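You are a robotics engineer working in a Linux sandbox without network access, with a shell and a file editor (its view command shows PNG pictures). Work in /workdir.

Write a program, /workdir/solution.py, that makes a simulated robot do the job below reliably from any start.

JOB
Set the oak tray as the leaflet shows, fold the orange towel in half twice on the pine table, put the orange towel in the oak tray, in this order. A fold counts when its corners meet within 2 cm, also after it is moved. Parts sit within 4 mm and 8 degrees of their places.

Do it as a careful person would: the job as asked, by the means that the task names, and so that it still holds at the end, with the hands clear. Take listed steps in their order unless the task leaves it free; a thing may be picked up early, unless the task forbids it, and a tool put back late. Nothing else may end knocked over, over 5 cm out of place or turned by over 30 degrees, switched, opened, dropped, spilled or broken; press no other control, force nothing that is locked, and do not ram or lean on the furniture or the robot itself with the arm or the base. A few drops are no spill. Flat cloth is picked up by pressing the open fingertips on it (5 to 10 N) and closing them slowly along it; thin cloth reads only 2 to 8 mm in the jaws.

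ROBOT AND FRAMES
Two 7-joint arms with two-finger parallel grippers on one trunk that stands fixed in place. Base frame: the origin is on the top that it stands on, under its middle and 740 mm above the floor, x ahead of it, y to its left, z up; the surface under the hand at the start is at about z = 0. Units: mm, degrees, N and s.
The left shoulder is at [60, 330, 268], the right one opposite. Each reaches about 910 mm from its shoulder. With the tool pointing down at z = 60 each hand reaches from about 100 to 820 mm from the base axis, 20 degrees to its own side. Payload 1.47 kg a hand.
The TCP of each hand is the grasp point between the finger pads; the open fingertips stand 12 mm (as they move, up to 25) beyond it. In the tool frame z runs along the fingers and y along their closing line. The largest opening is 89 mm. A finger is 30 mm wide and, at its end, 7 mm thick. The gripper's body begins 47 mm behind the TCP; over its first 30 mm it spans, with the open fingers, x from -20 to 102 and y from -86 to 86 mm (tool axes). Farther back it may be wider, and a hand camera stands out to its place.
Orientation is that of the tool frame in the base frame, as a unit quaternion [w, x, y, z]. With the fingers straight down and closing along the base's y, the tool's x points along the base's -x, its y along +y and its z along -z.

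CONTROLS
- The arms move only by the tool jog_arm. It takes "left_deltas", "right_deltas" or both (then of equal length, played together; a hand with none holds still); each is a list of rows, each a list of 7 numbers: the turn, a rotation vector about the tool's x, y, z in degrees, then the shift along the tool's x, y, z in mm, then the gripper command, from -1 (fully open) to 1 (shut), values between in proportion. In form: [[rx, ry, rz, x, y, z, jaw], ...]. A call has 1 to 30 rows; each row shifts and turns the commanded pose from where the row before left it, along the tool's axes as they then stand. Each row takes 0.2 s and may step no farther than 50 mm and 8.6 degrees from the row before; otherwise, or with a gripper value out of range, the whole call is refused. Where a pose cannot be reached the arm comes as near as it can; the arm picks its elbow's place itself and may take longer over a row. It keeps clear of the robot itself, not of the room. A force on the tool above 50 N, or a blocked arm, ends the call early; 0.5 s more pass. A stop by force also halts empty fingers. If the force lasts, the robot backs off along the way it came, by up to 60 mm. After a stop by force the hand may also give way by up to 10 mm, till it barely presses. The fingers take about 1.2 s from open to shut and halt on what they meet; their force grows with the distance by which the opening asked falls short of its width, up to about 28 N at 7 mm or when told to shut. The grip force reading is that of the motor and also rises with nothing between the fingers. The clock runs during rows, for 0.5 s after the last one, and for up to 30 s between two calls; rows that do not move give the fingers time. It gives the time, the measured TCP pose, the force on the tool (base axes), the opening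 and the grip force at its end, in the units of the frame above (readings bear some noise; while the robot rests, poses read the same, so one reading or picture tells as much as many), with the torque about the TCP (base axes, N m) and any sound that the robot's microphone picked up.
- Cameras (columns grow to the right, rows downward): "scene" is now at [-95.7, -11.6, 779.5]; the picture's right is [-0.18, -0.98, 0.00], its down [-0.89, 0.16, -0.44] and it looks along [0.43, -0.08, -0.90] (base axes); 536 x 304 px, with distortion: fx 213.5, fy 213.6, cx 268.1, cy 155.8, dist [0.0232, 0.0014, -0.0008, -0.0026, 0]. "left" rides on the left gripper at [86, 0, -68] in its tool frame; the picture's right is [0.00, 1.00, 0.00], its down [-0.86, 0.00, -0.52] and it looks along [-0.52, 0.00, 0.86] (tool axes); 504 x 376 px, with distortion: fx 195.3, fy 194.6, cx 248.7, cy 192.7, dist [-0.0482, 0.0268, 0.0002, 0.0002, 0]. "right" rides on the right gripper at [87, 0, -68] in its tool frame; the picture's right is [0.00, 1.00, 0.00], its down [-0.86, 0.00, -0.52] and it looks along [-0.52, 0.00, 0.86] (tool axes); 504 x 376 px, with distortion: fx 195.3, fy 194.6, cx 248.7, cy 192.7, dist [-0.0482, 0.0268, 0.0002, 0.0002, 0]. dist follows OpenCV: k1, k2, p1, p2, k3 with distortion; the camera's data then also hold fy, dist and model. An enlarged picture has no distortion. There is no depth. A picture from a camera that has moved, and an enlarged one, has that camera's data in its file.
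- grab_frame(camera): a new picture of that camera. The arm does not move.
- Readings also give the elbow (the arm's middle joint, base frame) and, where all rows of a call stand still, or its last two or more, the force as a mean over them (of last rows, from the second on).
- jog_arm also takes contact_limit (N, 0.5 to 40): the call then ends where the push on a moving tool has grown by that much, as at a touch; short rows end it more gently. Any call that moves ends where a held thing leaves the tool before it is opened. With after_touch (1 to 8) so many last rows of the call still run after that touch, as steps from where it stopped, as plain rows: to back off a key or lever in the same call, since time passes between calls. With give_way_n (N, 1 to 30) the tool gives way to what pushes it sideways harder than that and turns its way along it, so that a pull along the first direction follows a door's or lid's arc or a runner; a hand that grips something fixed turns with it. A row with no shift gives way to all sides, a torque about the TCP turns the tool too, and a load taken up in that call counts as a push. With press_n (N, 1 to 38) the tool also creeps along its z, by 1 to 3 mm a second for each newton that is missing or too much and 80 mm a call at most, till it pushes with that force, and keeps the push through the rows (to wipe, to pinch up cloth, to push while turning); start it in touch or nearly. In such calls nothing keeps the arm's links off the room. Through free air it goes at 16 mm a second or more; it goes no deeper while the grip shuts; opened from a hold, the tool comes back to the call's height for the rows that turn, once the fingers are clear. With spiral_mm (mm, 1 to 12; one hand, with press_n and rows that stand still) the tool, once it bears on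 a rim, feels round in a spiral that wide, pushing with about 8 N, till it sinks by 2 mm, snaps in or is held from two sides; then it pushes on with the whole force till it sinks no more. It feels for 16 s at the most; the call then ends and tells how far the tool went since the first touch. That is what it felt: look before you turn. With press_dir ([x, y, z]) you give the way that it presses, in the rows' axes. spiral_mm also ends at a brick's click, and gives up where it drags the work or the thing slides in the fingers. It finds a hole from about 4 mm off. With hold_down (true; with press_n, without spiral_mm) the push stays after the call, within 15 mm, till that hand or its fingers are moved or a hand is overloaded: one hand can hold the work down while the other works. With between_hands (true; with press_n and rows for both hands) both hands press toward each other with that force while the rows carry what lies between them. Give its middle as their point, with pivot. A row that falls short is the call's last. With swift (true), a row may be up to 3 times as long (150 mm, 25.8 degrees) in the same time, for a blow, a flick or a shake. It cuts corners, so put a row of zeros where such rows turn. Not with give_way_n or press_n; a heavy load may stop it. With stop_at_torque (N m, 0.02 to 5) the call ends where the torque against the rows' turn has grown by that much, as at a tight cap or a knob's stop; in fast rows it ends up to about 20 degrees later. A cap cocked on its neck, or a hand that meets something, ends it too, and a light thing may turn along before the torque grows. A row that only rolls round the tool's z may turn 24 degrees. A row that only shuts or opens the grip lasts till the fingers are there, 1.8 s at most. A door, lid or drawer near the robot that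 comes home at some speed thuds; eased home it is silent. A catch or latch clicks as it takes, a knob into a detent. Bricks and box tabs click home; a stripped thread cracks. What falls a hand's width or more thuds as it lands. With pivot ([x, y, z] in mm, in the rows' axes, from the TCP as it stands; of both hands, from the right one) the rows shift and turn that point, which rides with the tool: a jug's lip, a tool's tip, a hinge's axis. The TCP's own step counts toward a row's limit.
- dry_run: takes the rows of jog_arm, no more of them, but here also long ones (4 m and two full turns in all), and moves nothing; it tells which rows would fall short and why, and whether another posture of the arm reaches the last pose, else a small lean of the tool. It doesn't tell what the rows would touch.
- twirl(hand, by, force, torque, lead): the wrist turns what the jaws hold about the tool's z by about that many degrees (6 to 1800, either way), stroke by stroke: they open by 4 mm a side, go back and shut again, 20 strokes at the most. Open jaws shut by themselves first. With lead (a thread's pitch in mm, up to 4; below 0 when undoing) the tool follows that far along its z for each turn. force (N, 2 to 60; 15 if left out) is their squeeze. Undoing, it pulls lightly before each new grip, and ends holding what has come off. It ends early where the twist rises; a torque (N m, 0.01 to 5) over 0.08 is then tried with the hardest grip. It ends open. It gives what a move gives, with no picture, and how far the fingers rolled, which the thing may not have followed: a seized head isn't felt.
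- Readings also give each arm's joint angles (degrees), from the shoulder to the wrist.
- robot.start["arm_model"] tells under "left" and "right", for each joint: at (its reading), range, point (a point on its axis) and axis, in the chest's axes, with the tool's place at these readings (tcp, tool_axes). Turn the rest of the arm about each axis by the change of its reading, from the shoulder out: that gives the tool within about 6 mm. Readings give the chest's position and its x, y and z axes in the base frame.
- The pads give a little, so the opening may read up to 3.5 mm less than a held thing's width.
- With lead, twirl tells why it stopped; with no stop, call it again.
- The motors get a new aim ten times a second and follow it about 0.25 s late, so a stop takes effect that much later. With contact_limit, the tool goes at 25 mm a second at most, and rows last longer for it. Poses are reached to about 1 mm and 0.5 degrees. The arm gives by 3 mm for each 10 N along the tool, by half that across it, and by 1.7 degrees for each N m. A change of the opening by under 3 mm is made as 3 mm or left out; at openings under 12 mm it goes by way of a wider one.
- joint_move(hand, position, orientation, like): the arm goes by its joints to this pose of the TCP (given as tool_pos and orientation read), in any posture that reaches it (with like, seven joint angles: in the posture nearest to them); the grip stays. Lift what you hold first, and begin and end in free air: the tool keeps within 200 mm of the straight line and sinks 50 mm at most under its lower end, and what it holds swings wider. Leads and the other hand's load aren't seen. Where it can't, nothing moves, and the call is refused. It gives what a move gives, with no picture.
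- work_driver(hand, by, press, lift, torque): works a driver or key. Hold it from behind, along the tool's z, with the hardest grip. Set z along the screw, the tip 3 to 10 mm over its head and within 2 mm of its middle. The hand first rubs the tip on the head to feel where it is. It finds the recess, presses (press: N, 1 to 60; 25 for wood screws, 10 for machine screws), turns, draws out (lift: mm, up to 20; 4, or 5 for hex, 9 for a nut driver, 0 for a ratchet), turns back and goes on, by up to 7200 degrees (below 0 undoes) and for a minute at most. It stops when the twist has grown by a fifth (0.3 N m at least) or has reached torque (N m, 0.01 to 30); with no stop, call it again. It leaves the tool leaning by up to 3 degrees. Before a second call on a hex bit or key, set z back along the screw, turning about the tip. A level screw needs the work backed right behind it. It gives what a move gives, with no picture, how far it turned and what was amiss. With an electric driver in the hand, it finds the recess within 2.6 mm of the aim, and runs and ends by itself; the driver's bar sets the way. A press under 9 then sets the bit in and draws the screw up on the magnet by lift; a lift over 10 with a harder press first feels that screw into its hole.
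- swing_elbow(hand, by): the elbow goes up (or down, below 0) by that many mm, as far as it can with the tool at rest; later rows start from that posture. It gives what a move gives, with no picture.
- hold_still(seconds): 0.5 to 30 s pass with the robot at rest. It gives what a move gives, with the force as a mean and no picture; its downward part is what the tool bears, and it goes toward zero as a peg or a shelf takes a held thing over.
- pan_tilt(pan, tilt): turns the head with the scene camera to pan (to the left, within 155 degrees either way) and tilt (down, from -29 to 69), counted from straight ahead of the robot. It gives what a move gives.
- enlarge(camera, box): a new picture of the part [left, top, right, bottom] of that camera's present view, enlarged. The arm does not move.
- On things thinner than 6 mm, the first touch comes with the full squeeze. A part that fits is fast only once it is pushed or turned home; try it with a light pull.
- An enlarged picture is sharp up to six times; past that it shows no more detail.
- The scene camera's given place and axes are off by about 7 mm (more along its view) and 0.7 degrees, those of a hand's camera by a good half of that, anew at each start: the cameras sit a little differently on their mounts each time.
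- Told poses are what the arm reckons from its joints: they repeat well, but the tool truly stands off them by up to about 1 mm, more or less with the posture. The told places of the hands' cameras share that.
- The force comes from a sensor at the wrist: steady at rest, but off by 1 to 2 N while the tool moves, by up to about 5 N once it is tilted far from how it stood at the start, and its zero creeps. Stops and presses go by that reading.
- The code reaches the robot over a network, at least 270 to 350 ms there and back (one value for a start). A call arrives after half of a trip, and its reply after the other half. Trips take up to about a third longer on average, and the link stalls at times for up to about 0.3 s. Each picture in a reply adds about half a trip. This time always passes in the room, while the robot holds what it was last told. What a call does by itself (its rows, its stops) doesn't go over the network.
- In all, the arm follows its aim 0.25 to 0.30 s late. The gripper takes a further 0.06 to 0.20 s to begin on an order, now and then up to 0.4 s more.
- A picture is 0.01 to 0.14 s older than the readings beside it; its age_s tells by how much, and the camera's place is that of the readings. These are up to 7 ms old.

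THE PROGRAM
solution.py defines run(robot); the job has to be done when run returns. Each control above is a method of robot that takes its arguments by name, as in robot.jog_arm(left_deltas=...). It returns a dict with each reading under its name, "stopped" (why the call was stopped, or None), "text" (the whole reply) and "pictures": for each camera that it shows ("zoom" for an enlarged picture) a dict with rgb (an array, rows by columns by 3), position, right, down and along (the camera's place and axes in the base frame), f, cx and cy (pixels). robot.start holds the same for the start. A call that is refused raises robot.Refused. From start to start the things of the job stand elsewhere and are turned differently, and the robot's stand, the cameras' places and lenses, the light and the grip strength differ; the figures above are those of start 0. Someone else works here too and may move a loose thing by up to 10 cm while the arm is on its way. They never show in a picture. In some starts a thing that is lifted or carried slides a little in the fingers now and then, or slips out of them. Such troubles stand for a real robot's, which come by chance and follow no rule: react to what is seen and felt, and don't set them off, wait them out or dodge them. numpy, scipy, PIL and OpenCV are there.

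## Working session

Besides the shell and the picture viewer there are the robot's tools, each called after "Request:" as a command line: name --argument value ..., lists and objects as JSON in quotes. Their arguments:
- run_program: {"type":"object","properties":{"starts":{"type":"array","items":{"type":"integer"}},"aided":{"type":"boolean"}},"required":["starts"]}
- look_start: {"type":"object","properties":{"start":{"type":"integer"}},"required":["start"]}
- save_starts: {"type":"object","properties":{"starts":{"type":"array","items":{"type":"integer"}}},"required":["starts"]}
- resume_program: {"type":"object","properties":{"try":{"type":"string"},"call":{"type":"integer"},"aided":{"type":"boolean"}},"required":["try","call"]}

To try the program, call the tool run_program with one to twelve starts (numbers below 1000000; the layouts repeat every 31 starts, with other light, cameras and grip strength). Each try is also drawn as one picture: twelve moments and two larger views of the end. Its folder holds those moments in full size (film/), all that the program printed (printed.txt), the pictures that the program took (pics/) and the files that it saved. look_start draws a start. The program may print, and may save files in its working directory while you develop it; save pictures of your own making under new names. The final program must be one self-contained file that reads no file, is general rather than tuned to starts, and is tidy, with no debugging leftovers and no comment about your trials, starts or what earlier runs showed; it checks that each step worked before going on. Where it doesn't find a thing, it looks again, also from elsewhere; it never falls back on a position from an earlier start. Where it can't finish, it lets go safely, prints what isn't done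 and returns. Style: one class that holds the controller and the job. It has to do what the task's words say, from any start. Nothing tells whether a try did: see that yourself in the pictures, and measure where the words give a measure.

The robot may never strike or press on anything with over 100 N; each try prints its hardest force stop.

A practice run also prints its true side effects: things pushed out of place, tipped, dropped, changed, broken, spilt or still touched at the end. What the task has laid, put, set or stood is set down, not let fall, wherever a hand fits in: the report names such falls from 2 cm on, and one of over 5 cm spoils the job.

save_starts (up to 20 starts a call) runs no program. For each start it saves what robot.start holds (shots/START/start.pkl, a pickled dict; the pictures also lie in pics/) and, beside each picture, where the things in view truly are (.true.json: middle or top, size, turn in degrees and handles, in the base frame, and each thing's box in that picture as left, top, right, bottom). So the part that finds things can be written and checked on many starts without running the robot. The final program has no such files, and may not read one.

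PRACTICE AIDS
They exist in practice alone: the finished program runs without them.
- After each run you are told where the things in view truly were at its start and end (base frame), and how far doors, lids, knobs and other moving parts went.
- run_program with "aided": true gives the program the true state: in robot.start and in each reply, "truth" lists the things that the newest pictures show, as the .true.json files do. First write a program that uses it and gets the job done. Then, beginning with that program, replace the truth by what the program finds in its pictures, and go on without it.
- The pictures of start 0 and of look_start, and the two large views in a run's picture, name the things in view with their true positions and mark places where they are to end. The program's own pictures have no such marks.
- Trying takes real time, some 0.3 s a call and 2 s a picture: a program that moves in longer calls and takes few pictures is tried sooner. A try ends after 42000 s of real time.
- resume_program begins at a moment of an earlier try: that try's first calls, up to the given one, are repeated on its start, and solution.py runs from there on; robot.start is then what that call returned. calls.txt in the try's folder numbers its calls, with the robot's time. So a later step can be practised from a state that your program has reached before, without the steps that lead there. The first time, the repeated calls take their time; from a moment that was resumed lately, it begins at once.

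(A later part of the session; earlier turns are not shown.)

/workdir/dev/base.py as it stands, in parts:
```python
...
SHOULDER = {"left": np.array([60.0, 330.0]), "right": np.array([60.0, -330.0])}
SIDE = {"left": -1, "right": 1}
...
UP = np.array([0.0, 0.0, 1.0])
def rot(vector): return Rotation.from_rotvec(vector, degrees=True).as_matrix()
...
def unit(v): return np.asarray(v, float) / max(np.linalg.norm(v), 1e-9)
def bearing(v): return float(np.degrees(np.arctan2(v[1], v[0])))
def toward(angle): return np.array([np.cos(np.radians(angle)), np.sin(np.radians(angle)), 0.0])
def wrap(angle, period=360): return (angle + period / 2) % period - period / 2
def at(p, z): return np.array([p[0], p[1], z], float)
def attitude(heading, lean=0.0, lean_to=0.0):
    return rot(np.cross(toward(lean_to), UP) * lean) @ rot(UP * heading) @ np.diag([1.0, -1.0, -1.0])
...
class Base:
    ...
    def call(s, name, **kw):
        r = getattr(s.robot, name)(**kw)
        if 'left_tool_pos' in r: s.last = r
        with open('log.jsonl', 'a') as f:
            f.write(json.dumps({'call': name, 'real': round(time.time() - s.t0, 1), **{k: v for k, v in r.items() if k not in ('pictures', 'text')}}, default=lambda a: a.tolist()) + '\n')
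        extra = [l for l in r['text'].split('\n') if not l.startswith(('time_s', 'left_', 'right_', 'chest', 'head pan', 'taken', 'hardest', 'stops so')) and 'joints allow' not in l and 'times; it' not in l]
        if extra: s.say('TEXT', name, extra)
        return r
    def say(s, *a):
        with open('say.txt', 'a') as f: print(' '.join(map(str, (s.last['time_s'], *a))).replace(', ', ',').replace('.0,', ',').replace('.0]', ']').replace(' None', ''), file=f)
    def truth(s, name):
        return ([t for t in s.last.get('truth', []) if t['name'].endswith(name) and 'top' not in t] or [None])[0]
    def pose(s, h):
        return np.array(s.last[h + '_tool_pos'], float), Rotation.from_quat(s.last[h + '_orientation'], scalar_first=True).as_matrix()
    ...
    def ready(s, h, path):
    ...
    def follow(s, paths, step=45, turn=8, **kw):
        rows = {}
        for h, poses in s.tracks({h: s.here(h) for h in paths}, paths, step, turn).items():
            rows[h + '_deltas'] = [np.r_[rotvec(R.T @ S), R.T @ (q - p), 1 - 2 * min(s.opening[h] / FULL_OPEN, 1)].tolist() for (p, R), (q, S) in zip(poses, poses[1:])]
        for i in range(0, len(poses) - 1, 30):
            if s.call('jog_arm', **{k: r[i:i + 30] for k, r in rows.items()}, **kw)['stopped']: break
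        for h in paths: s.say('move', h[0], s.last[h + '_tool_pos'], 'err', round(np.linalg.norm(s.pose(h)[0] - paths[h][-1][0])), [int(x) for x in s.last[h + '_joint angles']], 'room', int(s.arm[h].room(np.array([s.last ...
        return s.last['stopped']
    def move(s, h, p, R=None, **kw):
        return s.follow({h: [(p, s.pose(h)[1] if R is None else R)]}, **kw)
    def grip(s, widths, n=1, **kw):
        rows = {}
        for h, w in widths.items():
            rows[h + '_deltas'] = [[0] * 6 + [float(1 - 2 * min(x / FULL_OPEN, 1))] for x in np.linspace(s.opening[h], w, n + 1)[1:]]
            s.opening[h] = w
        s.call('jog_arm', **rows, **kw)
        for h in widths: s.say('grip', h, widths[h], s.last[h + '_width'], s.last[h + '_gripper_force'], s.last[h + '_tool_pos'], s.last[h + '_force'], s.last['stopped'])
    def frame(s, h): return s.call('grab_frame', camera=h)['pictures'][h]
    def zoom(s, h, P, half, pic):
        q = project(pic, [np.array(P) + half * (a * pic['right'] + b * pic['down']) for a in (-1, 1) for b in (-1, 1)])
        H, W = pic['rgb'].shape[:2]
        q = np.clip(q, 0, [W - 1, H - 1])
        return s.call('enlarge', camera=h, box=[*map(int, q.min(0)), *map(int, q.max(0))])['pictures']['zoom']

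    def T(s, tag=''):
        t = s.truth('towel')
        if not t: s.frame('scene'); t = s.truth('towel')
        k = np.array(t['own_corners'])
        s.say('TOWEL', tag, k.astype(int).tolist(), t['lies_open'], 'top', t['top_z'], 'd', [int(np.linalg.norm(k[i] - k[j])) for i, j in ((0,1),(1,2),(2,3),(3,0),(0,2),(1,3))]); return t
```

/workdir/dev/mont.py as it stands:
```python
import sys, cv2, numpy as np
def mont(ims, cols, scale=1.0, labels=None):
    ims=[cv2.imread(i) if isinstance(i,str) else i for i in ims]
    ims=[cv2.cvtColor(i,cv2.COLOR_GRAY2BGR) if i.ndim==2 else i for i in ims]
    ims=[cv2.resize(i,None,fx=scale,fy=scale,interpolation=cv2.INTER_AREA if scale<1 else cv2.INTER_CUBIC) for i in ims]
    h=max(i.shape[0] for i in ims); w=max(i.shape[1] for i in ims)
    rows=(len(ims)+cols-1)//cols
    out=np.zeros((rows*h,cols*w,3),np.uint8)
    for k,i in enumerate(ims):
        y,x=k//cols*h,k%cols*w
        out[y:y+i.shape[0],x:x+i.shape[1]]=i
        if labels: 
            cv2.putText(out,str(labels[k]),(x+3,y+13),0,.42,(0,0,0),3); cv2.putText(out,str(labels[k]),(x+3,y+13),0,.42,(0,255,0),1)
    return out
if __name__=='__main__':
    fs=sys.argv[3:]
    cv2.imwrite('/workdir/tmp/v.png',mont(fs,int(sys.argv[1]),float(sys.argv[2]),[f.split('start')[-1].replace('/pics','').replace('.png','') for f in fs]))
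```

Request:
resume_program --try "010_start26" --call 44 --aided true

```text
start 26: the program ran to its end; ended at 109 s after 17 calls; force stops 0; side effects: none; picture: runs/011_start26/film.png
truly, at the start (base frame, mm): oak tray middle [572.0, -280.0, 12.0], turned 94.0 degrees; teal miniature middle [345.0, -9.0, 44.0], turned 90.0 degrees; pink miniature middle [334.0, 67.0, 44.0], turned -172.0 degrees; yellow miniature middle [408.0, 4.0, 36.0], turned -87.0 degrees; stoneware crock middle [328.0, -136.0, 31.0], turned -160.0 degrees; wide cork middle [397.0, -72.0, 15.0], turned 176.0 degrees; china dish middle [357.0, -378.0, 19.0], turned 119.0 degrees; olive soap tablet middle [345.0, -264.0, 19.0], turned 90.0 degrees; orange towel middle [610.0, 153.0, 20.0], its own corners [[618.0, 221.0, 3.0], [491.0, 137.0, 12.0], [665.0, 87.0, 3.0], [683.0, 190.0, 4.0]], 31% lying open; pine table top [340.0, -110.0, 0.0], turned -90.0 degrees; oak tray top [575.0, -318.0, 6.0], turned 94.0 degrees; toiletries board middle [345.0, -150.0, 4.0], turned 90.0 degrees; oak tray leaflet middle [175.0, -27.0, 133.0], turned 91.0 degrees
truly, at the end (base frame, mm): oak tray middle [572.0, -280.0, 12.0], turned 94.0 degrees; teal miniature middle [345.0, -9.0, 44.0], turned 90.0 degrees; pink miniature middle [334.0, 67.0, 44.0], turned -172.0 degrees; yellow miniature middle [408.0, 4.0, 36.0], turned -87.0 degrees; stoneware crock middle [328.0, -136.0, 31.0], turned -160.0 degrees; wide cork middle [403.0, -119.0, 14.0], turned -81.0 degrees; china dish middle [357.0, -378.0, 19.0], turned 119.0 degrees; olive soap tablet middle [345.0, -264.0, 19.0], turned 90.0 degrees; orange towel middle [663.0, 128.0, 6.0], its own corners [[701.0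, -66.0, 8.0], [781.0, 298.0, 0.0], [748.0, 313.0, 3.0], [682.0, -76.0, 5.0]], 51% lying open; pine table top [340.0, -110.0, 0.0], turned -90.0 degrees; oak tray top [575.0, -318.0, 6.0], turned 94.0 degrees; toiletries board middle [345.0, -150.0, 4.0], turned 90.0 degrees
```

```bash
cd /workdir && cat > dev/show.sh <<'E'
#!/bin/bash
# show.sh RUN NLAST COLS SCALE
for d in /workdir/runs/$1_start*; do echo $d; grep -E "${5:-TOWEL [a-z]|TEXT|ready|grip|got}" $d/say.txt | cut -c1-170; done
python3 /workdir/dev/mont.py $3 $4 $(for d in /workdir/runs/$1_start*; do ls $d/pics/*.png | tail -$2; done)
E
chmod +x dev/show.sh; dev/show.sh 011 8 4 0.8
```

```text
/workdir/runs/011_start26
85.8 TOWEL start [[435,-53,5],[488,343,3],[757,307,2],[710,-75,8]] 0.99 top 8.0 d [399,271,384,275,483,473]
96.3 grip left 0 3.6 27.6 [493,326.3,28.7] [-0.3,-1.4,6]
96.3 grip right 0 1.9 28.2 [440.5,-48.6,30.2] [0.7,1.4,2.2]
96.3 TOWEL pinched [[440,-50,5],[494,342,2],[737,314,3],[688,-82,8]] 0.96 top 10.0 d [395,244,399,250,469,466]
100.3 TOWEL top [[569,-60,106],[619,327,97],[739,314,3],[687,-79,8]] 0.57 top 107.0 d [390,152,396,154,423,421]
104.3 TEXT jog_arm ['stopped in row 10 (right hand): the held thing left the tool; the commanded pose is now the measured one']
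104.3 TOWEL over [[706,-67,10],[746,309,12],[747,313,1],[687,-77,5]] 0.47 top 26.0 d [378,11,394,22,382,390]
106.7 grip left 25 24.4 0.0 [731.6,295.4,37.4] [1,-1,2.8]
106.7 grip right 25 24.8 0.1 [687.9,-61.8,38.4] [0.2,0.5,0.6]
106.7 TOWEL open [[697,-66,3],[741,305,31],[740,315,2],[679,-76,2]] 0.49 top 31.0 d [374,30,395,20,383,387]
108.5 TOWEL fold1 [[701,-66,8],[781,298,-1],[748,313,3],[682,-76,5]] 0.51 top 21.0 d [372,36,394,21,381,386]
```

View /workdir/tmp/v.png

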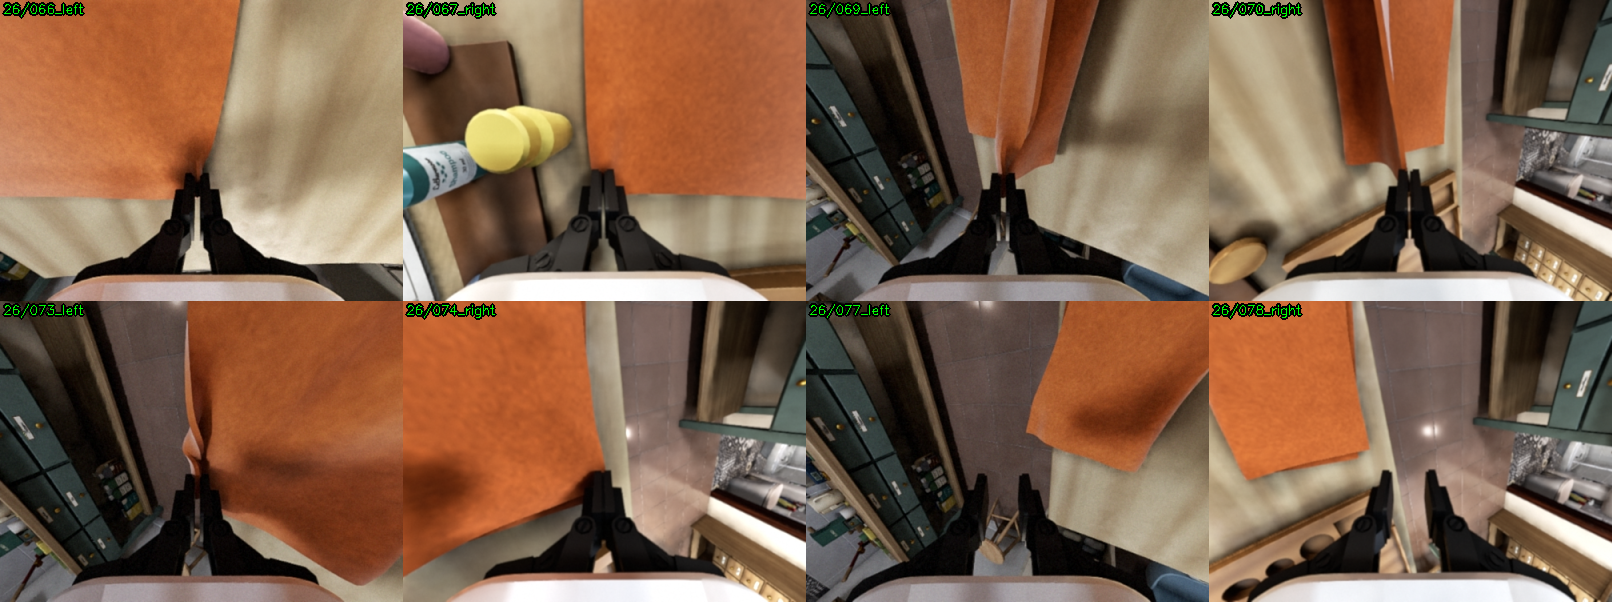

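```bash
cd /workdir && grep -B4 -A3 -E "TOWEL (diag \[|edge)" runs/010_start26/say.txt | cut -c1-170; grep -B3 "TOWEL over" runs/011_start26/say.txt | cut -c1-200; tail -1 runs/010_start26/log.jsonl | cut -c1-60
```

```text
38.4 ready right direct -37 best 20 [50,-14,-19,134,-14,30,-29]
40.8    got [48.6,-14,-17.9,134,-13.2,29.8,-30.4]
42.5 move l [500.2,319.5,280] err 1 [9,-18,-7,131,-3,51,-86] room 36 [0.1,-0.9,-0.1] 3.6
46.9 move l [499.5,410.3,279.6] err 1 [6,-17,-16,130,-2,52,-98] room 32 [0.1,-1,-0.2] 3.6
46.9 TOWEL diag [[481,102,51],[503,426,266],[499,263,83],[508,-86,255]] 0.2 top 287.0 d [389,245,389,278,165,512]
51.4 move l [660.8,402.8,60.7] err 1 [3,30,-11,110,17,25,-109] room 23 [0.2,-0.9,0.1] 3.6
51.4 move r [660.2,-81.5,59] err 2 [26,34,-2,111,16,4,-60] room 23 [-0.2,1.3,-0.1] 1.2
51.4 TOWEL diag laid [[473,95,5],[665,419,46],[504,262,4],[667,-88,34]] 0.54 top 68.0 d [378,228,387,268,169,507]
--
70.3 move l [479.9,241.8,378.7] err 2 [31,-21,-14,117,-10,70,-40] room 63 [0,-0.5,-0.3] 4.3
70.3 move r [478.5,-80.6,379.3] err 2 [45,-20,-11,124,-11,47,-30] room 51 [-0.3,1.1,-0.8] 1.2
74.2 TEXT jog_arm ["stopped in row 2 (left hand): the force on the tool changed by as much as was asked; the commanded pose now lies on the row's line,as far along as the
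74.2 move l [480,305.4,378.6] err 25 [28,-24,-19,119,-10,69,-48] room 61 [0.3,-3.1,0] 4.3 stopped in row 2 (left hand): the force on the tool changed by as much as was as
74.2 TOWEL edge [[463,-45,81],[452,332,139],[476,313,374],[486,-85,354]] 0.11 top 377.0 d [381,236,398,276,462,470]
79.0 move l [682.3,302.8,36.5] err 4 [18,36,-16,105,18,24,-69] room 30 [0,-1.3,0.6] 4.3
79.0 move r [674.9,-78.7,35.7] err 1 [23,39,0,107,17,2,-63] room 16 [-0.3,2.1,-0.7] 1.2
79.0 TOWEL laid flat [[435,-53,4],[488,343,3],[678,310,32],[682,-85,10]] 0.9 top 34.0 d [399,195,395,249,437,469]
104.3 TEXT jog_arm ['stopped in row 10 (right hand): the held thing left the tool; the commanded pose is now the measured one']
104.3 move l [731.7,295.7,36.3] err 1 [15,42,-10,102,43,7,-128] room 23 [0.4,-0.7,2.7] 3.6 stopped in row 10 (right hand): the held thing left the tool; the commanded pose is now th
104.3 move r [687.8,-61.9,37.9] err 1 [36,43,-13,102,14,5,-68] room 19 [-0.1,0.7,-0.1] 0.0 stopped in row 10 (right hand): the held thing left the tool; the commanded pose is now th
104.3 TOWEL over [[706,-67,10],[746,309,12],[747,313,1],[687,-77,5]] 0.47 top 26.0 d [378,11,394,22,382,390]
{"call": "grab_frame", "real": 347.1, "stopped": null, "take
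```

```bash
cd /workdir && cat > dev/e3.py <<'E'
def run(robot):
    s = Base(robot)
    def corners(tag=''): return np.array(s.T(tag)['own_corners'])
    def spot(q, R, z=0.8): return at(q, z + 15 * abs(R[2, 0])) - 25 * R[:, 2]
    h = 'left'
    for d, w, z, lean, cross in ((3, 30, 1, 0, 0), (8, 30, 1, 0, 0), (12, 40, 1, 0, 0), (16, 50, 1, 0, 0), (20, 60, 1, 0, 0), (26, 70, 1, 0, 0), (3, 30, 1, 25, 0), (10, 40, 1, 25, 0), (20, 60, 1, 25, 0), (0, 30, 1, 0, 90), (10, 40, 1, 0, 90), (8, 30, 3, 0, 0), (8, 30, -1, 0, 0)):
        k = corners(); a = bearing(unit(k[0] - k[1]) + unit(k[2] - k[1]))
        R = attitude(a + cross, lean, a); q = at(k[1] + d * toward(a), 0); F = rot(UP * a)
        s.opening[h] = w; p = spot(q, R, z)
        s.move(h, p + 30 * UP, R); s.move(h, p, R, step=20); k0 = corners()
        s.grip({h: 0}); k1 = corners(); w1 = s.last['left_width']; f = s.last['left_force'][2]
        s.move(h, p + 50 * UP + 15 * toward(a), R); k2 = corners(); w2 = s.last['left_width']
        pic = s.frame(h); s.zoom(h, s.pose(h)[0] + 25 * R[:, 2] + 15 * R[:, 0], 45, pic)
        s.move(h, p + 3 * UP, R, step=20); s.grip({h: 20}); s.move(h, p + 30 * UP, R); k3 = corners()
        r = lambda v: (v @ F).round().astype(int).tolist()
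        s.say('RES', (d, w, z, lean, cross), 'w', w1, w2, 'f', f, 'shut', r(k1[1] - q), 'up', r(k2[1] - q - 50 * UP - 15 * toward(a)), 'after', r(k3[1] - k[1]), 'others', np.abs((k3 - k)[[0, 2, 3]]).max())
E
cat dev/base.py dev/e3.py > solution.py
```

```text
(no output)
```

Request:
resume_program --try "010_start26" --call 44 --aided true

```text
start 26: the program ran to its end; ended at 251 s after 117 calls; force stops 0; side effects: none; picture: runs/012_start26/film.png
truly, at the start (base frame, mm): oak tray middle [572.0, -280.0, 12.0], turned 94.0 degrees; teal miniature middle [345.0, -9.0, 44.0], turned 90.0 degrees; pink miniature middle [334.0, 67.0, 44.0], turned -172.0 degrees; yellow miniature middle [408.0, 4.0, 36.0], turned -87.0 degrees; stoneware crock middle [328.0, -136.0, 31.0], turned -160.0 degrees; wide cork middle [397.0, -72.0, 15.0], turned 176.0 degrees; china dish middle [357.0, -378.0, 19.0], turned 119.0 degrees; olive soap tablet middle [345.0, -264.0, 19.0], turned 90.0 degrees; orange towel middle [610.0, 153.0, 20.0], its own corners [[618.0, 221.0, 3.0], [491.0, 137.0, 12.0], [665.0, 87.0, 3.0], [683.0, 190.0, 4.0]], 31% lying open; pine table top [340.0, -110.0, 0.0], turned -90.0 degrees; oak tray top [575.0, -318.0, 6.0], turned 94.0 degrees; toiletries board middle [345.0, -150.0, 4.0], turned 90.0 degrees; oak tray leaflet middle [175.0, -27.0, 133.0], turned 91.0 degrees
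truly, at the end (base frame, mm): oak tray middle [572.0, -280.0, 12.0], turned 94.0 degrees; teal miniature middle [345.0, -9.0, 44.0], turned 90.0 degrees; pink miniature middle [334.0, 67.0, 44.0], turned -172.0 degrees; yellow miniature middle [408.0, 4.0, 36.0], turned -87.0 degrees; stoneware crock middle [328.0, -136.0, 31.0], turned -160.0 degrees; wide cork middle [397.0, -72.0, 15.0], turned 176.0 degrees; china dish middle [357.0, -378.0, 19.0], turned 119.0 degrees; olive soap tablet middle [345.0, -264.0, 19.0], turned 90.0 degrees; orange towel middle [585.0, 159.0, 3.0], its own corners [[424.0, -1.0, 10.0], [496.0, 380.0, 5.0], [730.0, 334.0, 3.0], [687.0, -57.0, 8.0]], 96% lying open; pine table top [340.0, -110.0, 0.0], turned -90.0 degrees; oak tray top [575.0, -318.0, 6.0], turned 94.0 degrees; toiletries board middle [345.0, -150.0, 4.0], turned 90.0 degrees; oak tray leaflet middle [175.0, -27.0, 133.0], turned 91.0 degrees
```

```bash
cd /workdir && grep -E "RES|TEXT" runs/012_start26/say.txt | cut -c1-170; python3 dev/mont.py 5 0.65 runs/012_start26/pics/*zoom*.png
```

```text
101.6 RES (3,30,1,0,0) w 4.0 4.0 f 3.5 shut [-4,1,3] up [-6,-1,0] after [-3,-1,0] others 11.0
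116.5 RES (8,30,1,0,0) w 1.9 1.9 f 5.1 shut [-7,1,4] up [-10,-1,0] after [-1,-1,0] others 2.0
126.4 TEXT jog_arm ['stopped in row 2 (left hand): the held thing left the tool; the commanded pose is now the measured one']
131.2 RES (12,40,1,0,0) w 0.4 0.0 f 4.6 shut [-16,1,2] up [-32,1,-47] after [-4,0,0] others 7.0
143.0 RES (16,50,1,0,0) w 4.3 4.3 f 4.2 shut [-18,0,13] up [-19,-1,9] after [-5,0,0] others 8.0
153.9 RES (20,60,1,0,0) w 5.2 5.2 f 1.6 shut [-17,1,18] up [-16,0,16] after [8,1,49] others 11.0
165.5 RES (26,70,1,0,0) w 5.2 5.2 f 3.8 shut [-26,0,33] up [-27,-2,30] after [3,-1,15] others 17.0
176.2 RES (3,30,1,25,0) w 2.4 2.4 f 0.5 shut [-3,0,20] up [-3,0,19] after [9,-5,-10] others 0.0
187.0 RES (10,40,1,25,0) w 4.3 4.3 f 0.3 shut [-16,0,28] up [-16,-1,29] after [-2,1,7] others 0.0
199.0 RES (20,60,1,25,0) w 4.8 4.8 f 0.7 shut [-24,0,2] up [-24,0,2] after [-6,4,-18] others 1.0
211.8 RES (0,30,1,0,90) w 0.0 0.0 f 5.0 shut [-2,45,3] up [-19,42,-47] after [-3,41,-43] others 5.0
217.9 TEXT jog_arm ['stopped in row 2 (left hand): the held thing left the tool; the commanded pose is now the measured one']
223.0 RES (10,40,1,0,90) w 0.0 0.0 f 4.2 shut [-8,-5,2] up [-34,-7,-47] after [-14,-9,0] others 3.0
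235.3 RES (8,30,3,0,0) w 2.9 2.9 f 2.0 shut [-10,0,6] up [-10,0,6] after [-4,-4,4] others 2.0
251.0 RES (8,30,-1,0,0) w 3.1 2.9 f 8.4 shut [-10,1,4] up [-14,-1,-3] after [-2,0,-2] others 3.0
```

View /workdir/tmp/v.png

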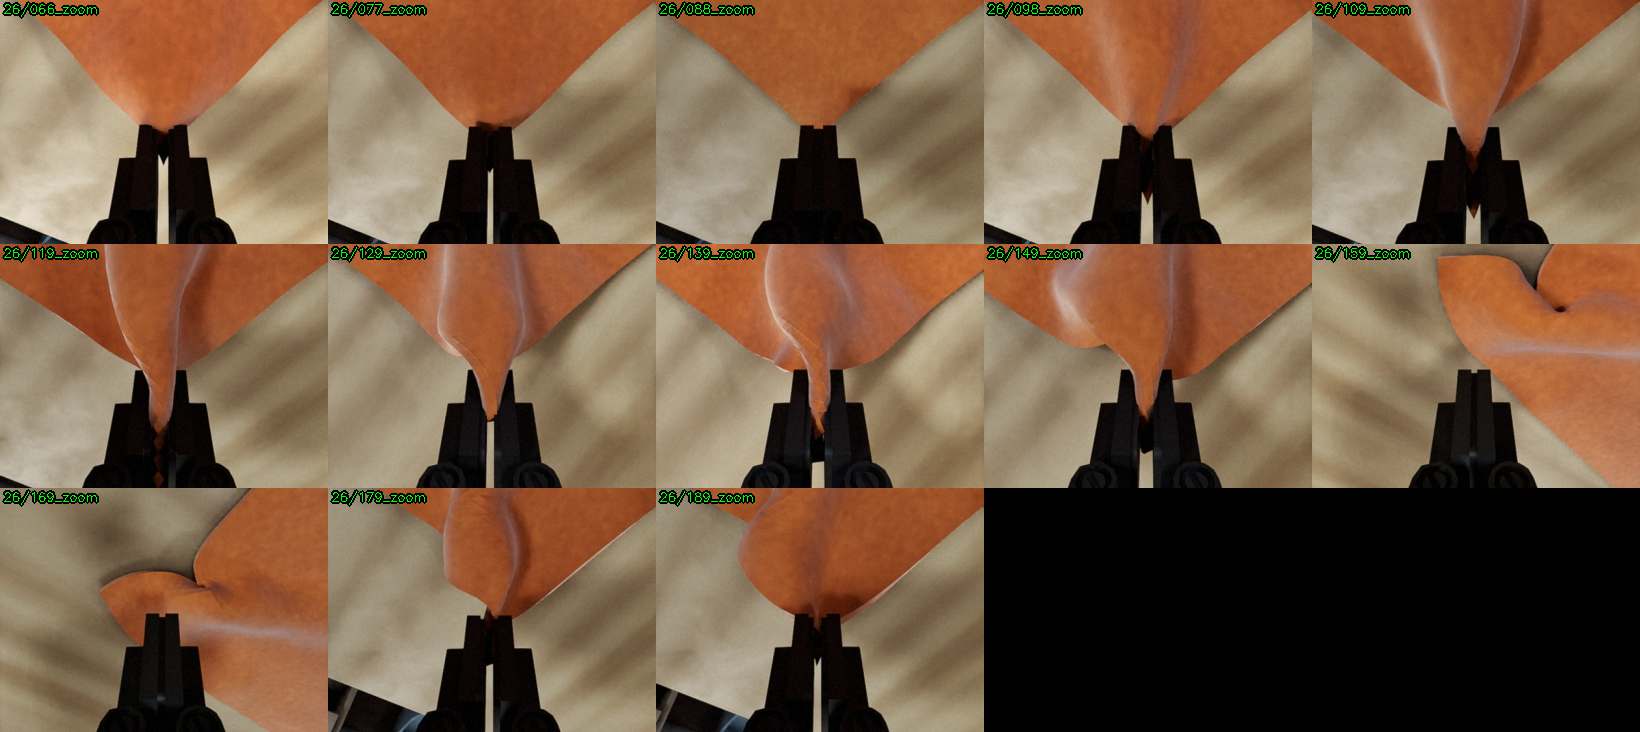

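```bash
cd /workdir
cat > dev/e1.py <<'E'
def run(robot):
    s = Base(robot)
    def corners(tag=''): return np.array(s.T(tag)['own_corners'])
    def spot(q, R, z=None): return (at(q, (q[2] if z is None else z) + 10 * abs(R[2, 0]) + 4 * abs(R[2, 1])) - 25 * R[:, 2], R)
    def pinch(h, i, a, lean=0, d=4, w=34):
        k = corners()[i]
        az = bearing(k[:2] - SHOULDER[h]); hd = az + wrap(a - az, 180)
        R = attitude(hd, lean, hd); p, _ = spot(k + d * toward(a), R, 1.5)
        s.opening[h] = w
        s.ready(h, [(p - 90 * R[:, 2], R), (p, R)]); s.frame(h)
        s.move(h, p, R, step=30)
        s.grip({h: 0}); s.T()
        return p, R
    s.frame('scene')
    tray = s.truth('oak tray'); y0 = tray['centre'][1] + 140 + 60
    s.follow({'left': [([480, 300, 330], attitude(-110))], 'right': [([480, -260, 330], attitude(110))]})
    t = s.T(); k = np.array(t['own_corners'])
    p, R = pinch('left', 1, bearing(np.array(t['centre']) - k[1]), d=16, w=60)
    Rh = attitude(-20, 35, -20)
    s.follow({'left': [(at(p, 250), R), ([520, y0 + 60, 600], Rh)]}, step=40)
    s.call('hold_still', seconds=1); k = corners('hang')
    turn = np.clip(wrap(-135 - bearing(k[3] - k[1])), -120, 120)
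    Rh = attitude(-20 + turn, 35, -20)
    s.move('left', [520, y0 + 60, 600], Rh); s.call('hold_still', seconds=1); k = corners('turned')
    P = s.pose('left')[0] + np.array([470, y0 - 10, 5]) - k[3]
    s.follow({'left': [(P, Rh), (P + 70 * toward(45) - 30 * UP, Rh), (P + 190 * toward(45) - 130 * UP, Rh)]}, step=20); k = corners('tail')
    p, R = pinch('right', 3, 45, 10, d=6)
    Rr = attitude(70, 30, 25); Rl = attitude(-90, 15, 0); y1 = y0 + 475
    s.follow({'left': [([520, y0 + 300, 380], Rl)], 'right': [(at(p, 150), R)]}, step=35)
    s.ready('right', [spot(q, Rr) for q in ([500, y0, 260], [450, y0, 230], [660, y0, 30], [480, y0, 350], [440, y0, 280], [700, y0, 10], [550, y0, 120], [420, y0, 5])])
    s.move('left', *spot([500, y1, 260], Rl)); s.T('diag')
    s.follow({'left': [spot([450, y1, 235], Rl), spot([660, y1, 30], Rl)], 'right': [spot([450, y0, 235], Rr), spot([660, y0, 30], Rr)]}, step=25); s.T('diag laid')
    s.move('left', *spot([660, y1, 5], Rl))
    s.grip({'left': 30})
    s.move('left', [620, y1, 150], Rl); s.move('left', [520, y1 - 100, 250], attitude(0)); s.frame('left')
    k = corners()
    p, R = pinch('left', 2, bearing(unit(k[1] - k[2]) + unit(k[3] - k[2])))
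    Rl = attitude(-70, 20, -10); y1 = y0 + 360
    s.follow({'left': [(at(p, 200), R), spot([490, y1, 340], Rl)], 'right': [spot([570, y0, 180], Rr), spot([490, y0, 340], Rr)]}, step=35)
    s.move('left', *spot([490, y1 + 60, 340], Rl), contact_limit=1.5); s.T('edge')
    y1 = (s.pose('left')[0] + 25 * Rl[:, 2])[1] - 6
    both = lambda *xz: {'left': [spot([x, y1, z], Rl) for x, z in xz], 'right': [spot([x, y0, z], Rr) for x, z in xz]}
    s.follow(both((450, 285), (480, 250), (715, 25)), step=25); k = corners('laid flat')
    s.frame('left'); s.frame('right'); s.frame('scene')
    s.follow(both((680, 70), (620, 110), (560, 110)), step=20); k = corners('top')
    s.frame('left'); s.frame('right')
    s.follow({h: [spot(k[i] + [dx, 0, 0], R, z) for dx, z in ((50, 70), (10, 25), (0, 7))] for h, i, R in (('left', 1, Rl), ('right', 0, Rr))}, step=20); s.T('over')
    s.grip({'right': 20, 'left': 20})
    s.follow({h: [(s.pose(h)[0] + [-20, -SIDE[h] * 15, 15], R), (s.pose(h)[0] + [30, 0, 130], R)] for h, R in (('left', Rl), ('right', Rr))}); s.T('fold1'); s.frame('left'); s.frame('right')
E
cat dev/base.py dev/e1.py > solution.py
```

```text
(no output)
```

Request:
run_program --starts '[4,17,25]' --aided true

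```text
start 4: the program ran to its end; ended at 88 s after 42 calls; force stops 0; side effects: none; picture: runs/013_start4/film.png
truly, at the start (base frame, mm): oak tray middle [577.0, -181.0, 12.0], turned 89.0 degrees; teal miniature middle [387.0, 99.0, 44.0], turned -121.0 degrees; pink miniature middle [345.0, 147.0, 44.0], turned 90.0 degrees; yellow miniature middle [329.0, 65.0, 44.0], turned 85.0 degrees; stoneware crock middle [371.0, -28.0, 31.0], turned -157.0 degrees; wide cork middle [353.0, -102.0, 19.0], turned 3.0 degrees; china dish middle [324.0, -261.0, 20.0], turned 79.0 degrees; olive soap tablet middle [345.0, -164.0, 19.0], turned 90.0 degrees; orange towel middle [598.0, 281.0, 20.0], its own corners [[573.0, 349.0, 3.0], [493.0, 234.0, 15.0], [687.0, 241.0, 3.0], [671.0, 328.0, 9.0]], 30% lying open; pine table top [340.0, -10.0, 0.0], turned -90.0 degrees; oak tray top [576.0, -219.0, 6.0], turned 89.0 degrees; yellow t-shirt middle [606.0, -441.0, 31.0], its own corners (two of the hem, then the upper outer ends) [[574.0, -453.0, 9.0], [600.0, -460.0, 1.0], [664.0, -528.0, 1.0], [579.0, -342.0, 2.0]], the middle of its top edge [650.0, -425.0, 2.0], 22% lying open; oak tray leaflet middle [165.0, 21.0, 133.0], turned 91.0 degrees; toiletries board middle [345.0, -50.0, 4.0], turned 90.0 degrees
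truly, at the end (base frame, mm): oak tray middle [577.0, -181.0, 12.0], turned 89.0 degrees; teal miniature middle [387.0, 99.0, 44.0], turned -121.0 degrees; pink miniature middle [345.0, 147.0, 44.0], turned 90.0 degrees; yellow miniature middle [329.0, 65.0, 44.0], turned 85.0 degrees; stoneware crock middle [371.0, -28.0, 31.0], turned -157.0 degrees; orange towel middle [566.0, 406.0, 19.0], its own corners [[514.0, 408.0, 5.0], [630.0, 444.0, 3.0], [695.0, 468.0, 3.0], [409.0, 442.0, 7.0]], 30% lying open; pine table top [340.0, -10.0, 0.0], turned -90.0 degrees

start 17: the program ran to its end; ended at 95 s after 43 calls; force stops 0; side effects: none; picture: runs/013_start17/film.png
truly, at the start (base frame, mm): oak tray middle [571.0, -120.0, 12.0], turned 91.0 degrees; teal miniature middle [373.0, -89.0, 44.0], turned 93.0 degrees; pink miniature middle [332.0, 136.0, 44.0], turned -81.0 degrees; yellow miniature middle [345.0, 35.0, 44.0], turned 90.0 degrees; stoneware crock middle [423.0, 75.0, 23.0], turned 108.0 degrees; wide cork middle [376.0, -28.0, 19.0], turned 44.0 degrees; china dish middle [325.0, -254.0, 20.0], turned 151.0 degrees; olive soap tablet middle [306.0, -113.0, 19.0], turned 155.0 degrees; orange towel middle [521.0, 260.0, 22.0], its own corners [[507.0, 331.0, 3.0], [417.0, 223.0, 15.0], [610.0, 212.0, 3.0], [504.0, 330.0, 74.0]], 30% lying open; pine table top [340.0, -10.0, 0.0], turned -90.0 degrees; oak tray top [571.0, -158.0, 6.0], turned 91.0 degrees; yellow t-shirt middle [606.0, -441.0, 31.0], its own corners (two of the hem, then the upper outer ends) [[574.0, -453.0, 9.0], [600.0, -460.0, 1.0], [664.0, -528.0, 1.0], [579.0, -342.0, 2.0]], the middle of its top edge [650.0, -425.0, 2.0], 22% lying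 open; oak tray leaflet middle [163.0, 31.0, 133.0], turned 89.0 degrees
truly, at the end (base frame, mm): oak tray middle [571.0, -120.0, 12.0], turned 91.0 degrees; pink miniature middle [332.0, 136.0, 44.0], turned -81.0 degrees; yellow miniature middle [345.0, 35.0, 44.0], turned 90.0 degrees; stoneware crock middle [423.0, 75.0, 23.0], turned 108.0 degrees; wide cork middle [376.0, -28.0, 19.0], turned 44.0 degrees; orange towel middle [538.0, 470.0, 10.0], its own corners [[491.0, 401.0, 3.0], [680.0, 526.0, 4.0], [462.0, 632.0, -19.0], [478.0, 270.0, 3.0]], 55% lying open; pine table top [340.0, -10.0, 0.0], turned -90.0 degrees

start 25: the program ran to its end; ended at 96 s after 42 calls; force stops 0; side effects: none; picture: runs/013_start25/film.png
truly, at the start (base frame, mm): oak tray middle [573.0, -186.0, 12.0], turned 91.0 degrees; teal miniature middle [384.0, 85.0, 44.0], turned 127.0 degrees; pink miniature middle [368.0, 211.0, 14.0], turned 1.0 degrees; yellow miniature middle [345.0, 35.0, 44.0], turned 90.0 degrees; stoneware crock middle [361.0, -25.0, 31.0], turned 158.0 degrees; wide cork middle [359.0, -112.0, 19.0], turned -95.0 degrees; china dish middle [345.0, -237.0, 20.0], turned 90.0 degrees; olive soap tablet middle [345.0, -164.0, 19.0], turned 90.0 degrees; orange towel middle [579.0, 283.0, 20.0], its own corners [[547.0, 348.0, 3.0], [473.0, 231.0, 15.0], [666.0, 247.0, 3.0], [636.0, 334.0, 8.0]], 31% lying open; pine table top [340.0, -10.0, 0.0], turned -90.0 degrees; oak tray top [574.0, -224.0, 6.0], turned 91.0 degrees; yellow t-shirt middle [606.0, -441.0, 31.0], its own corners (two of the hem, then the upper outer ends) [[574.0, -453.0, 9.0], [600.0, -460.0, 1.0], [664.0, -528.0, 1.0], [579.0, -342.0,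 2.0]], the middle of its top edge [650.0, -425.0, 2.0], 22% lying open; oak tray leaflet middle [168.0, 41.0, 133.0], turned 91.0 degrees; toiletries board middle [345.0, -50.0, 4.0], turned 90.0 degrees
truly, at the end (base frame, mm): oak tray middle [573.0, -186.0, 12.0], turned 91.0 degrees; teal miniature middle [384.0, 85.0, 44.0], turned 127.0 degrees; pink miniature middle [368.0, 211.0, 14.0], turned 1.0 degrees; yellow miniature middle [345.0, 35.0, 44.0], turned 90.0 degrees; stoneware crock middle [361.0, -25.0, 31.0], turned 158.0 degrees; orange towel middle [591.0, 395.0, 18.0], its own corners [[492.0, 412.0, 3.0], [611.0, 424.0, 3.0], [703.0, 525.0, 4.0], [457.0, 443.0, 6.0]], 34% lying open; pine table top [340.0, -10.0, 0.0], turned -90.0 degrees
```

```bash
cd /workdir && dev/show.sh 013 7 7 0.5 "TOWEL (e|l|to|o|f)|TEXT|ready|grip . 0|grip .* 0 "
```

```text
/workdir/runs/013_start17
12.0 grip left 0 4.0 28.1 [431.4,227.8,26.9] [0,0,-0.1]
29.1 ready right direct -22 best 16 [60,25,-16,107,10,39,-6]
36.6 grip right 0 0.0 22.6 [486.1,105.5,30.8] [0.8,-0.5,3.5]
48.6 TEXT jog_arm ['the left upper arm leant on something,up to 9 N']
55.8 ready left direct -12 best 16 [120,-16,-155,119,-9,48,93]
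63.8 grip left 0 0.0 20.3 [464.2,629.2,26.5] [0.2,0.1,0.1]
75.5 TOWEL edge [[491,401,3],[680,526,4],[462,632,-19],[478,270,3]] 0.55 top 44.0 d [226,243,363,131,233,326]
80.2 TOWEL laid flat [[491,401,3],[680,526,4],[462,632,-19],[478,270,3]] 0.55 top 44.0 d [226,243,363,131,233,326]
85.1 TOWEL top [[491,401,3],[680,526,4],[462,632,-19],[478,270,3]] 0.55 top 44.0 d [226,243,363,131,233,326]
90.1 TEXT jog_arm ['right hand out of reach,approached as far as the arm can: row 15 (row 15: the arm is stretched; short by 16.0 mm and 0.0 degrees)']
90.1 TOWEL over [[491,401,3],[680,526,4],[462,632,-19],[478,270,3]] 0.55 top 44.0 d [226,243,363,131,233,326]
93.7 TEXT jog_arm ['right hand out of reach,approached as far as the arm can: row 3 (row 3: the arm is stretched; short by 22.0 mm and 0.0 degrees)']
93.7 TOWEL fold1 [[491,401,3],[680,526,4],[462,632,-19],[478,270,3]] 0.55 top 44.0 d [226,243,363,131,233,326]
/workdir/runs/013_start25
11.9 grip left 0 3.6 28.0 [486.7,238.2,26.8] [0.1,-0.1,-0.2]
37.6 grip right 0 0.0 20.6 [495,67.1,27.9] [0.2,0.4,1.5]
40.4 ready right direct -51 best 22 [10,-6,29,125,-8,32,-24]
68.1 grip left 0 6.0 22.6 [493.8,494.5,32.4] [-3,-2.2,15.6]
74.7 TOWEL edge [[484,408,3],[511,445,158],[505,500,278],[495,447,36]] 0.15 top 355.0 d [161,132,247,52,290,123]
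80.3 TOWEL laid flat [[493,412,3],[611,425,3],[732,515,16],[457,443,6]] 0.33 top 47.0 d [118,151,284,47,260,155]
85.9 TOWEL top [[492,412,3],[611,425,3],[581,498,52],[457,443,6]] 0.23 top 125.0 d [119,92,143,46,133,155]
91.6 TEXT jog_arm ['right hand out of reach,approached as far as the arm can: row 17 (row 17: the arm is stretched; short by 5.0 mm and 0.0 degrees)']
91.6 TOWEL over [[492,412,3],[612,424,3],[668,495,19],[457,443,6]] 0.29 top 91.0 d [120,91,217,46,195,156]
95.2 TEXT jog_arm ['right hand out of reach,approached as far as the arm can: row 3 (row 3: the arm is stretched; short by 22.0 mm and 0.0 degrees)']
95.2 TOWEL fold1 [[492,412,3],[611,424,3],[703,525,4],[457,443,6]] 0.34 top 46.0 d [119,136,259,46,239,155]
/workdir/runs/013_start4
11.1 grip left 0 5.0 28.2 [507.6,240.6,26.8] [0,0.1,0.6]
34.5 grip right 0 2.6 28.0 [509.8,31.4,30.7] [-1.1,1.1,5.4]
37.1 ready right direct -39 best 21 [50,-5,-9,124,-16,33,-18]
61.1 grip left 0 7.6 18.3 [665.2,133.9,32.7] [-2.3,0.4,10.3]
65.2 TEXT jog_arm ['stopped in row 16 (right hand): the held thing left the tool; the commanded pose is now the measured one']
69.4 TOWEL edge [[512,410,6],[575,415,172],[483,471,309],[459,450,25]] 0.13 top 358.0 d [177,174,285,69,310,190]
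74.0 TOWEL laid flat [[514,408,5],[628,419,2],[700,469,3],[409,442,7]] 0.29 top 54.0 d [114,87,292,110,195,220]
78.3 TOWEL top [[514,408,5],[630,443,3],[548,466,79],[409,442,7]] 0.22 top 127.0 d [121,114,158,110,99,221]
83.5 TEXT jog_arm ['right hand out of reach,approached as far as the arm can: row 17 (row 17: the arm is stretched; short by 11.0 mm and 0.0 degrees)','the right upper ar
83.5 TOWEL over [[514,408,5],[630,444,3],[648,473,46],[409,442,7]] 0.26 top 95.0 d [121,54,244,110,154,221]
84.9 TEXT jog_arm ['the right upper arm leant on something,up to 17 N']
87.2 TEXT jog_arm ['right hand out of reach,approached as far as the arm can: row 3 (row 3: the arm is stretched; short by 28.0 mm and 0.0 degrees)','the right upper arm 
87.2 TOWEL fold1 [[514,408,5],[630,444,3],[695,468,3],[409,442,7]] 0.3 top 55.0 d [121,69,287,110,190,221]
```

View /workdir/tmp/v.png

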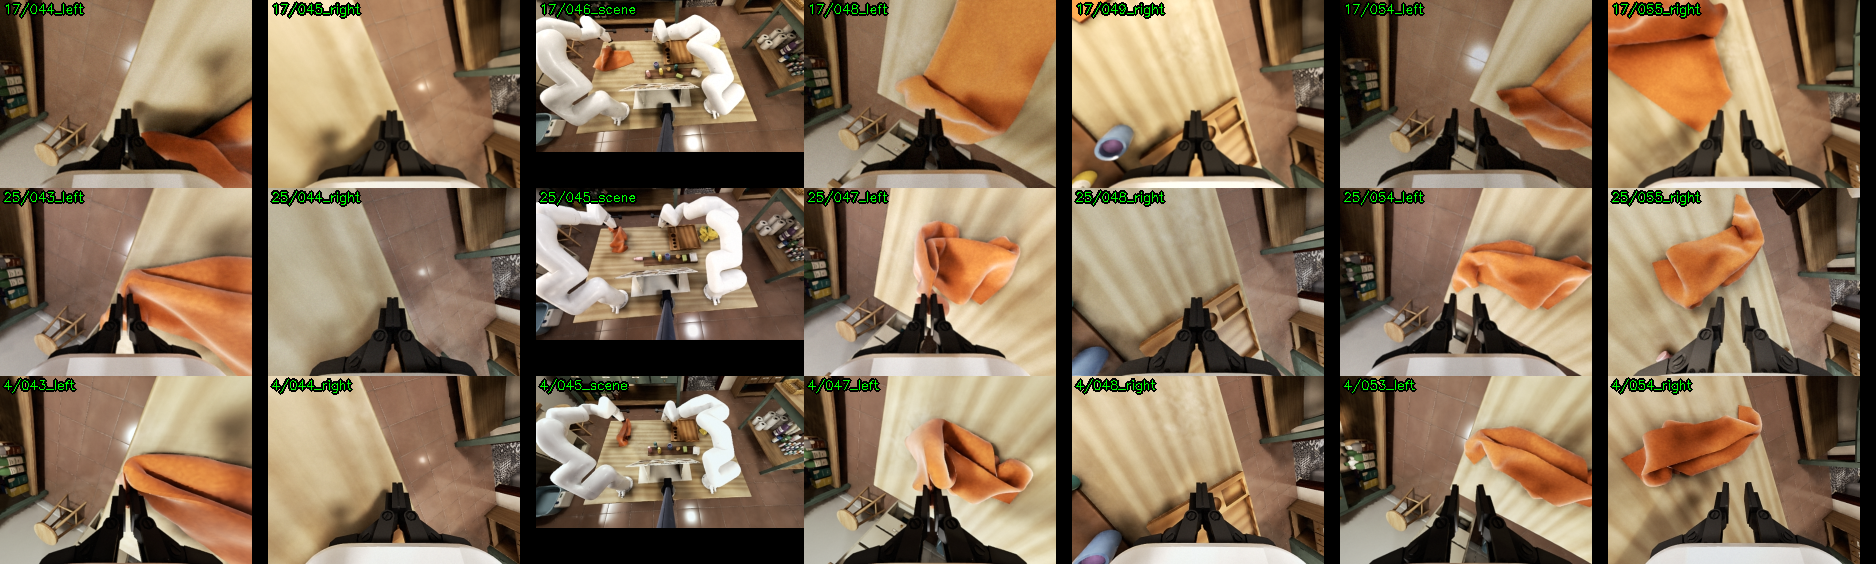

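```bash
cd /workdir && for n in 17 25; do grep -B4 -A1 "grip right 0" runs/013_start$n/say.txt | cut -c1-150; done; grep -A2 "leant" runs/013_start17/say.txt | cut -c1-150;  grep -E "TOWEL (tu|ta|d)" runs/013_start4/say.txt; grep -B2 "TOWEL over" runs/013_start4/say.txt| cut -c1-150; ls runs/013_start4/pics; python3 dev/mont.py 4 0.8 $(for n in 4 17 25; do ls runs/013_start$n/pics/*right.png | sed -n 2p; done) $(ls runs/013_start4/pics/*left.png | sed -n 3p) $(for n in 4 18 26; do ls runs/010_start$n/pics/*left.png | sed -n 3p; done)
```

```text
29.1 TOWEL  [[527,216,3],[589,247,324],[580,236,93],[484,103,4]] 0.21 top 328.0 d [328,231,186,120,106,366]
29.1 ready right direct -22 best 16 [60,25,-16,107,10,39,-6]
32.3    got [61.1,24.9,-17,107.3,10.7,39.3,-6.4]
34.4 move r [486,106.2,30.5] err 3 [57,36,-13,104,14,29,-8] room 63 [1.2,0.3,5.1] 34.0
36.6 grip right 0 0.0 22.6 [486.1,105.5,30.8] [0.8,-0.5,3.5]
36.6 TOWEL  [[528,217,3],[589,248,324],[573,215,91],[475,123,4]] 0.19 top 328.0 d [328,235,160,107,98,361]
30.6 TOWEL tail [[666,107,5],[710,154,328],[696,108,101],[495,65,5]] 0.29 top 336.0 d [329,232,226,176,100,398]
30.6 TOWEL  [[666,107,5],[710,154,328],[696,108,101],[495,65,5]] 0.29 top 336.0 d [329,232,226,176,100,398]
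33.6 move r [487.2,54.3,115.3] err 3 [-94,-30,131,110,33,42,-24] room 43 [-0.1,0.1,0.1] 34.0
35.7 move r [495.9,67,28.6] err 1 [-102,-40,142,107,43,35,-31] room 32 [0.7,0.6,2] 34.4
37.6 grip right 0 0.0 20.6 [495,67.1,27.9] [0.2,0.4,1.5]
37.6 TOWEL  [[667,108,5],[709,153,328],[681,102,101],[492,70,1]] 0.29 top 336.0 d [328,234,216,179,97,401]
48.6 TEXT jog_arm ['the left upper arm leant on something,up to 9 N']
48.6 move l [653.5,554.4,30.3] err 1 [9,45,-35,98,51,37,-145] room -11 [0.2,0.4,1.4] 3.2
50.4 grip left 30 30.4 0.1 [653.3,554.9,30.3] [0.2,-0.3,0.4]
22.8 TOWEL turned [[498,20,237],[540,91,600],[522,94,368],[563,20,145]] 0.14 top 600.0 d [372,232,238,112,152,461]
27.8 TOWEL tail [[508,164,3],[580,216,330],[580,226,102],[508,28,4]] 0.15 top 330.0 d [338,228,232,136,137,383]
41.2 TOWEL diag [[507,204,66],[497,508,273],[489,273,164],[514,12,165]] 0.13 top 284.0 d [367,259,262,216,121,507]
45.0 TOWEL diag laid [[519,223,8],[658,511,46],[600,275,11],[576,12,3]] 0.32 top 55.0 d [322,245,264,218,96,507]
83.5 move l [653.6,443.7,102.8] err 76 [110,-47,-115,109,-56,38,-47] room 49 [0.2,0.1,-1.1] 5.0
83.5 move r [547.6,333.2,101.7] err 107 [58,77,-5,24,-12,53,-6] room -26 [-0.5,-0.5,-0.7] 0.0
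83.5 TOWEL over [[514,408,5],[630,444,3],[648,473,46],[409,442,7]] 0.26 top 95.0 d [121,54,244,110,154,221]
000_left.json
000_left.png
000_right.json
000_right.png
000_scene.json
000_scene.png
001_scene.json
001_scene.png
005_left.json
005_left.png
017_right.json
017_right.png
031_left.json
031_left.png
034_left.json
034_left.png
043_left.json
043_left.png
044_right.json
044_right.png
045_scene.json
045_scene.png
047_left.json
047_left.png
048_right.json
048_right.png
053_left.json
053_left.png
054_right.json
054_right.png
```

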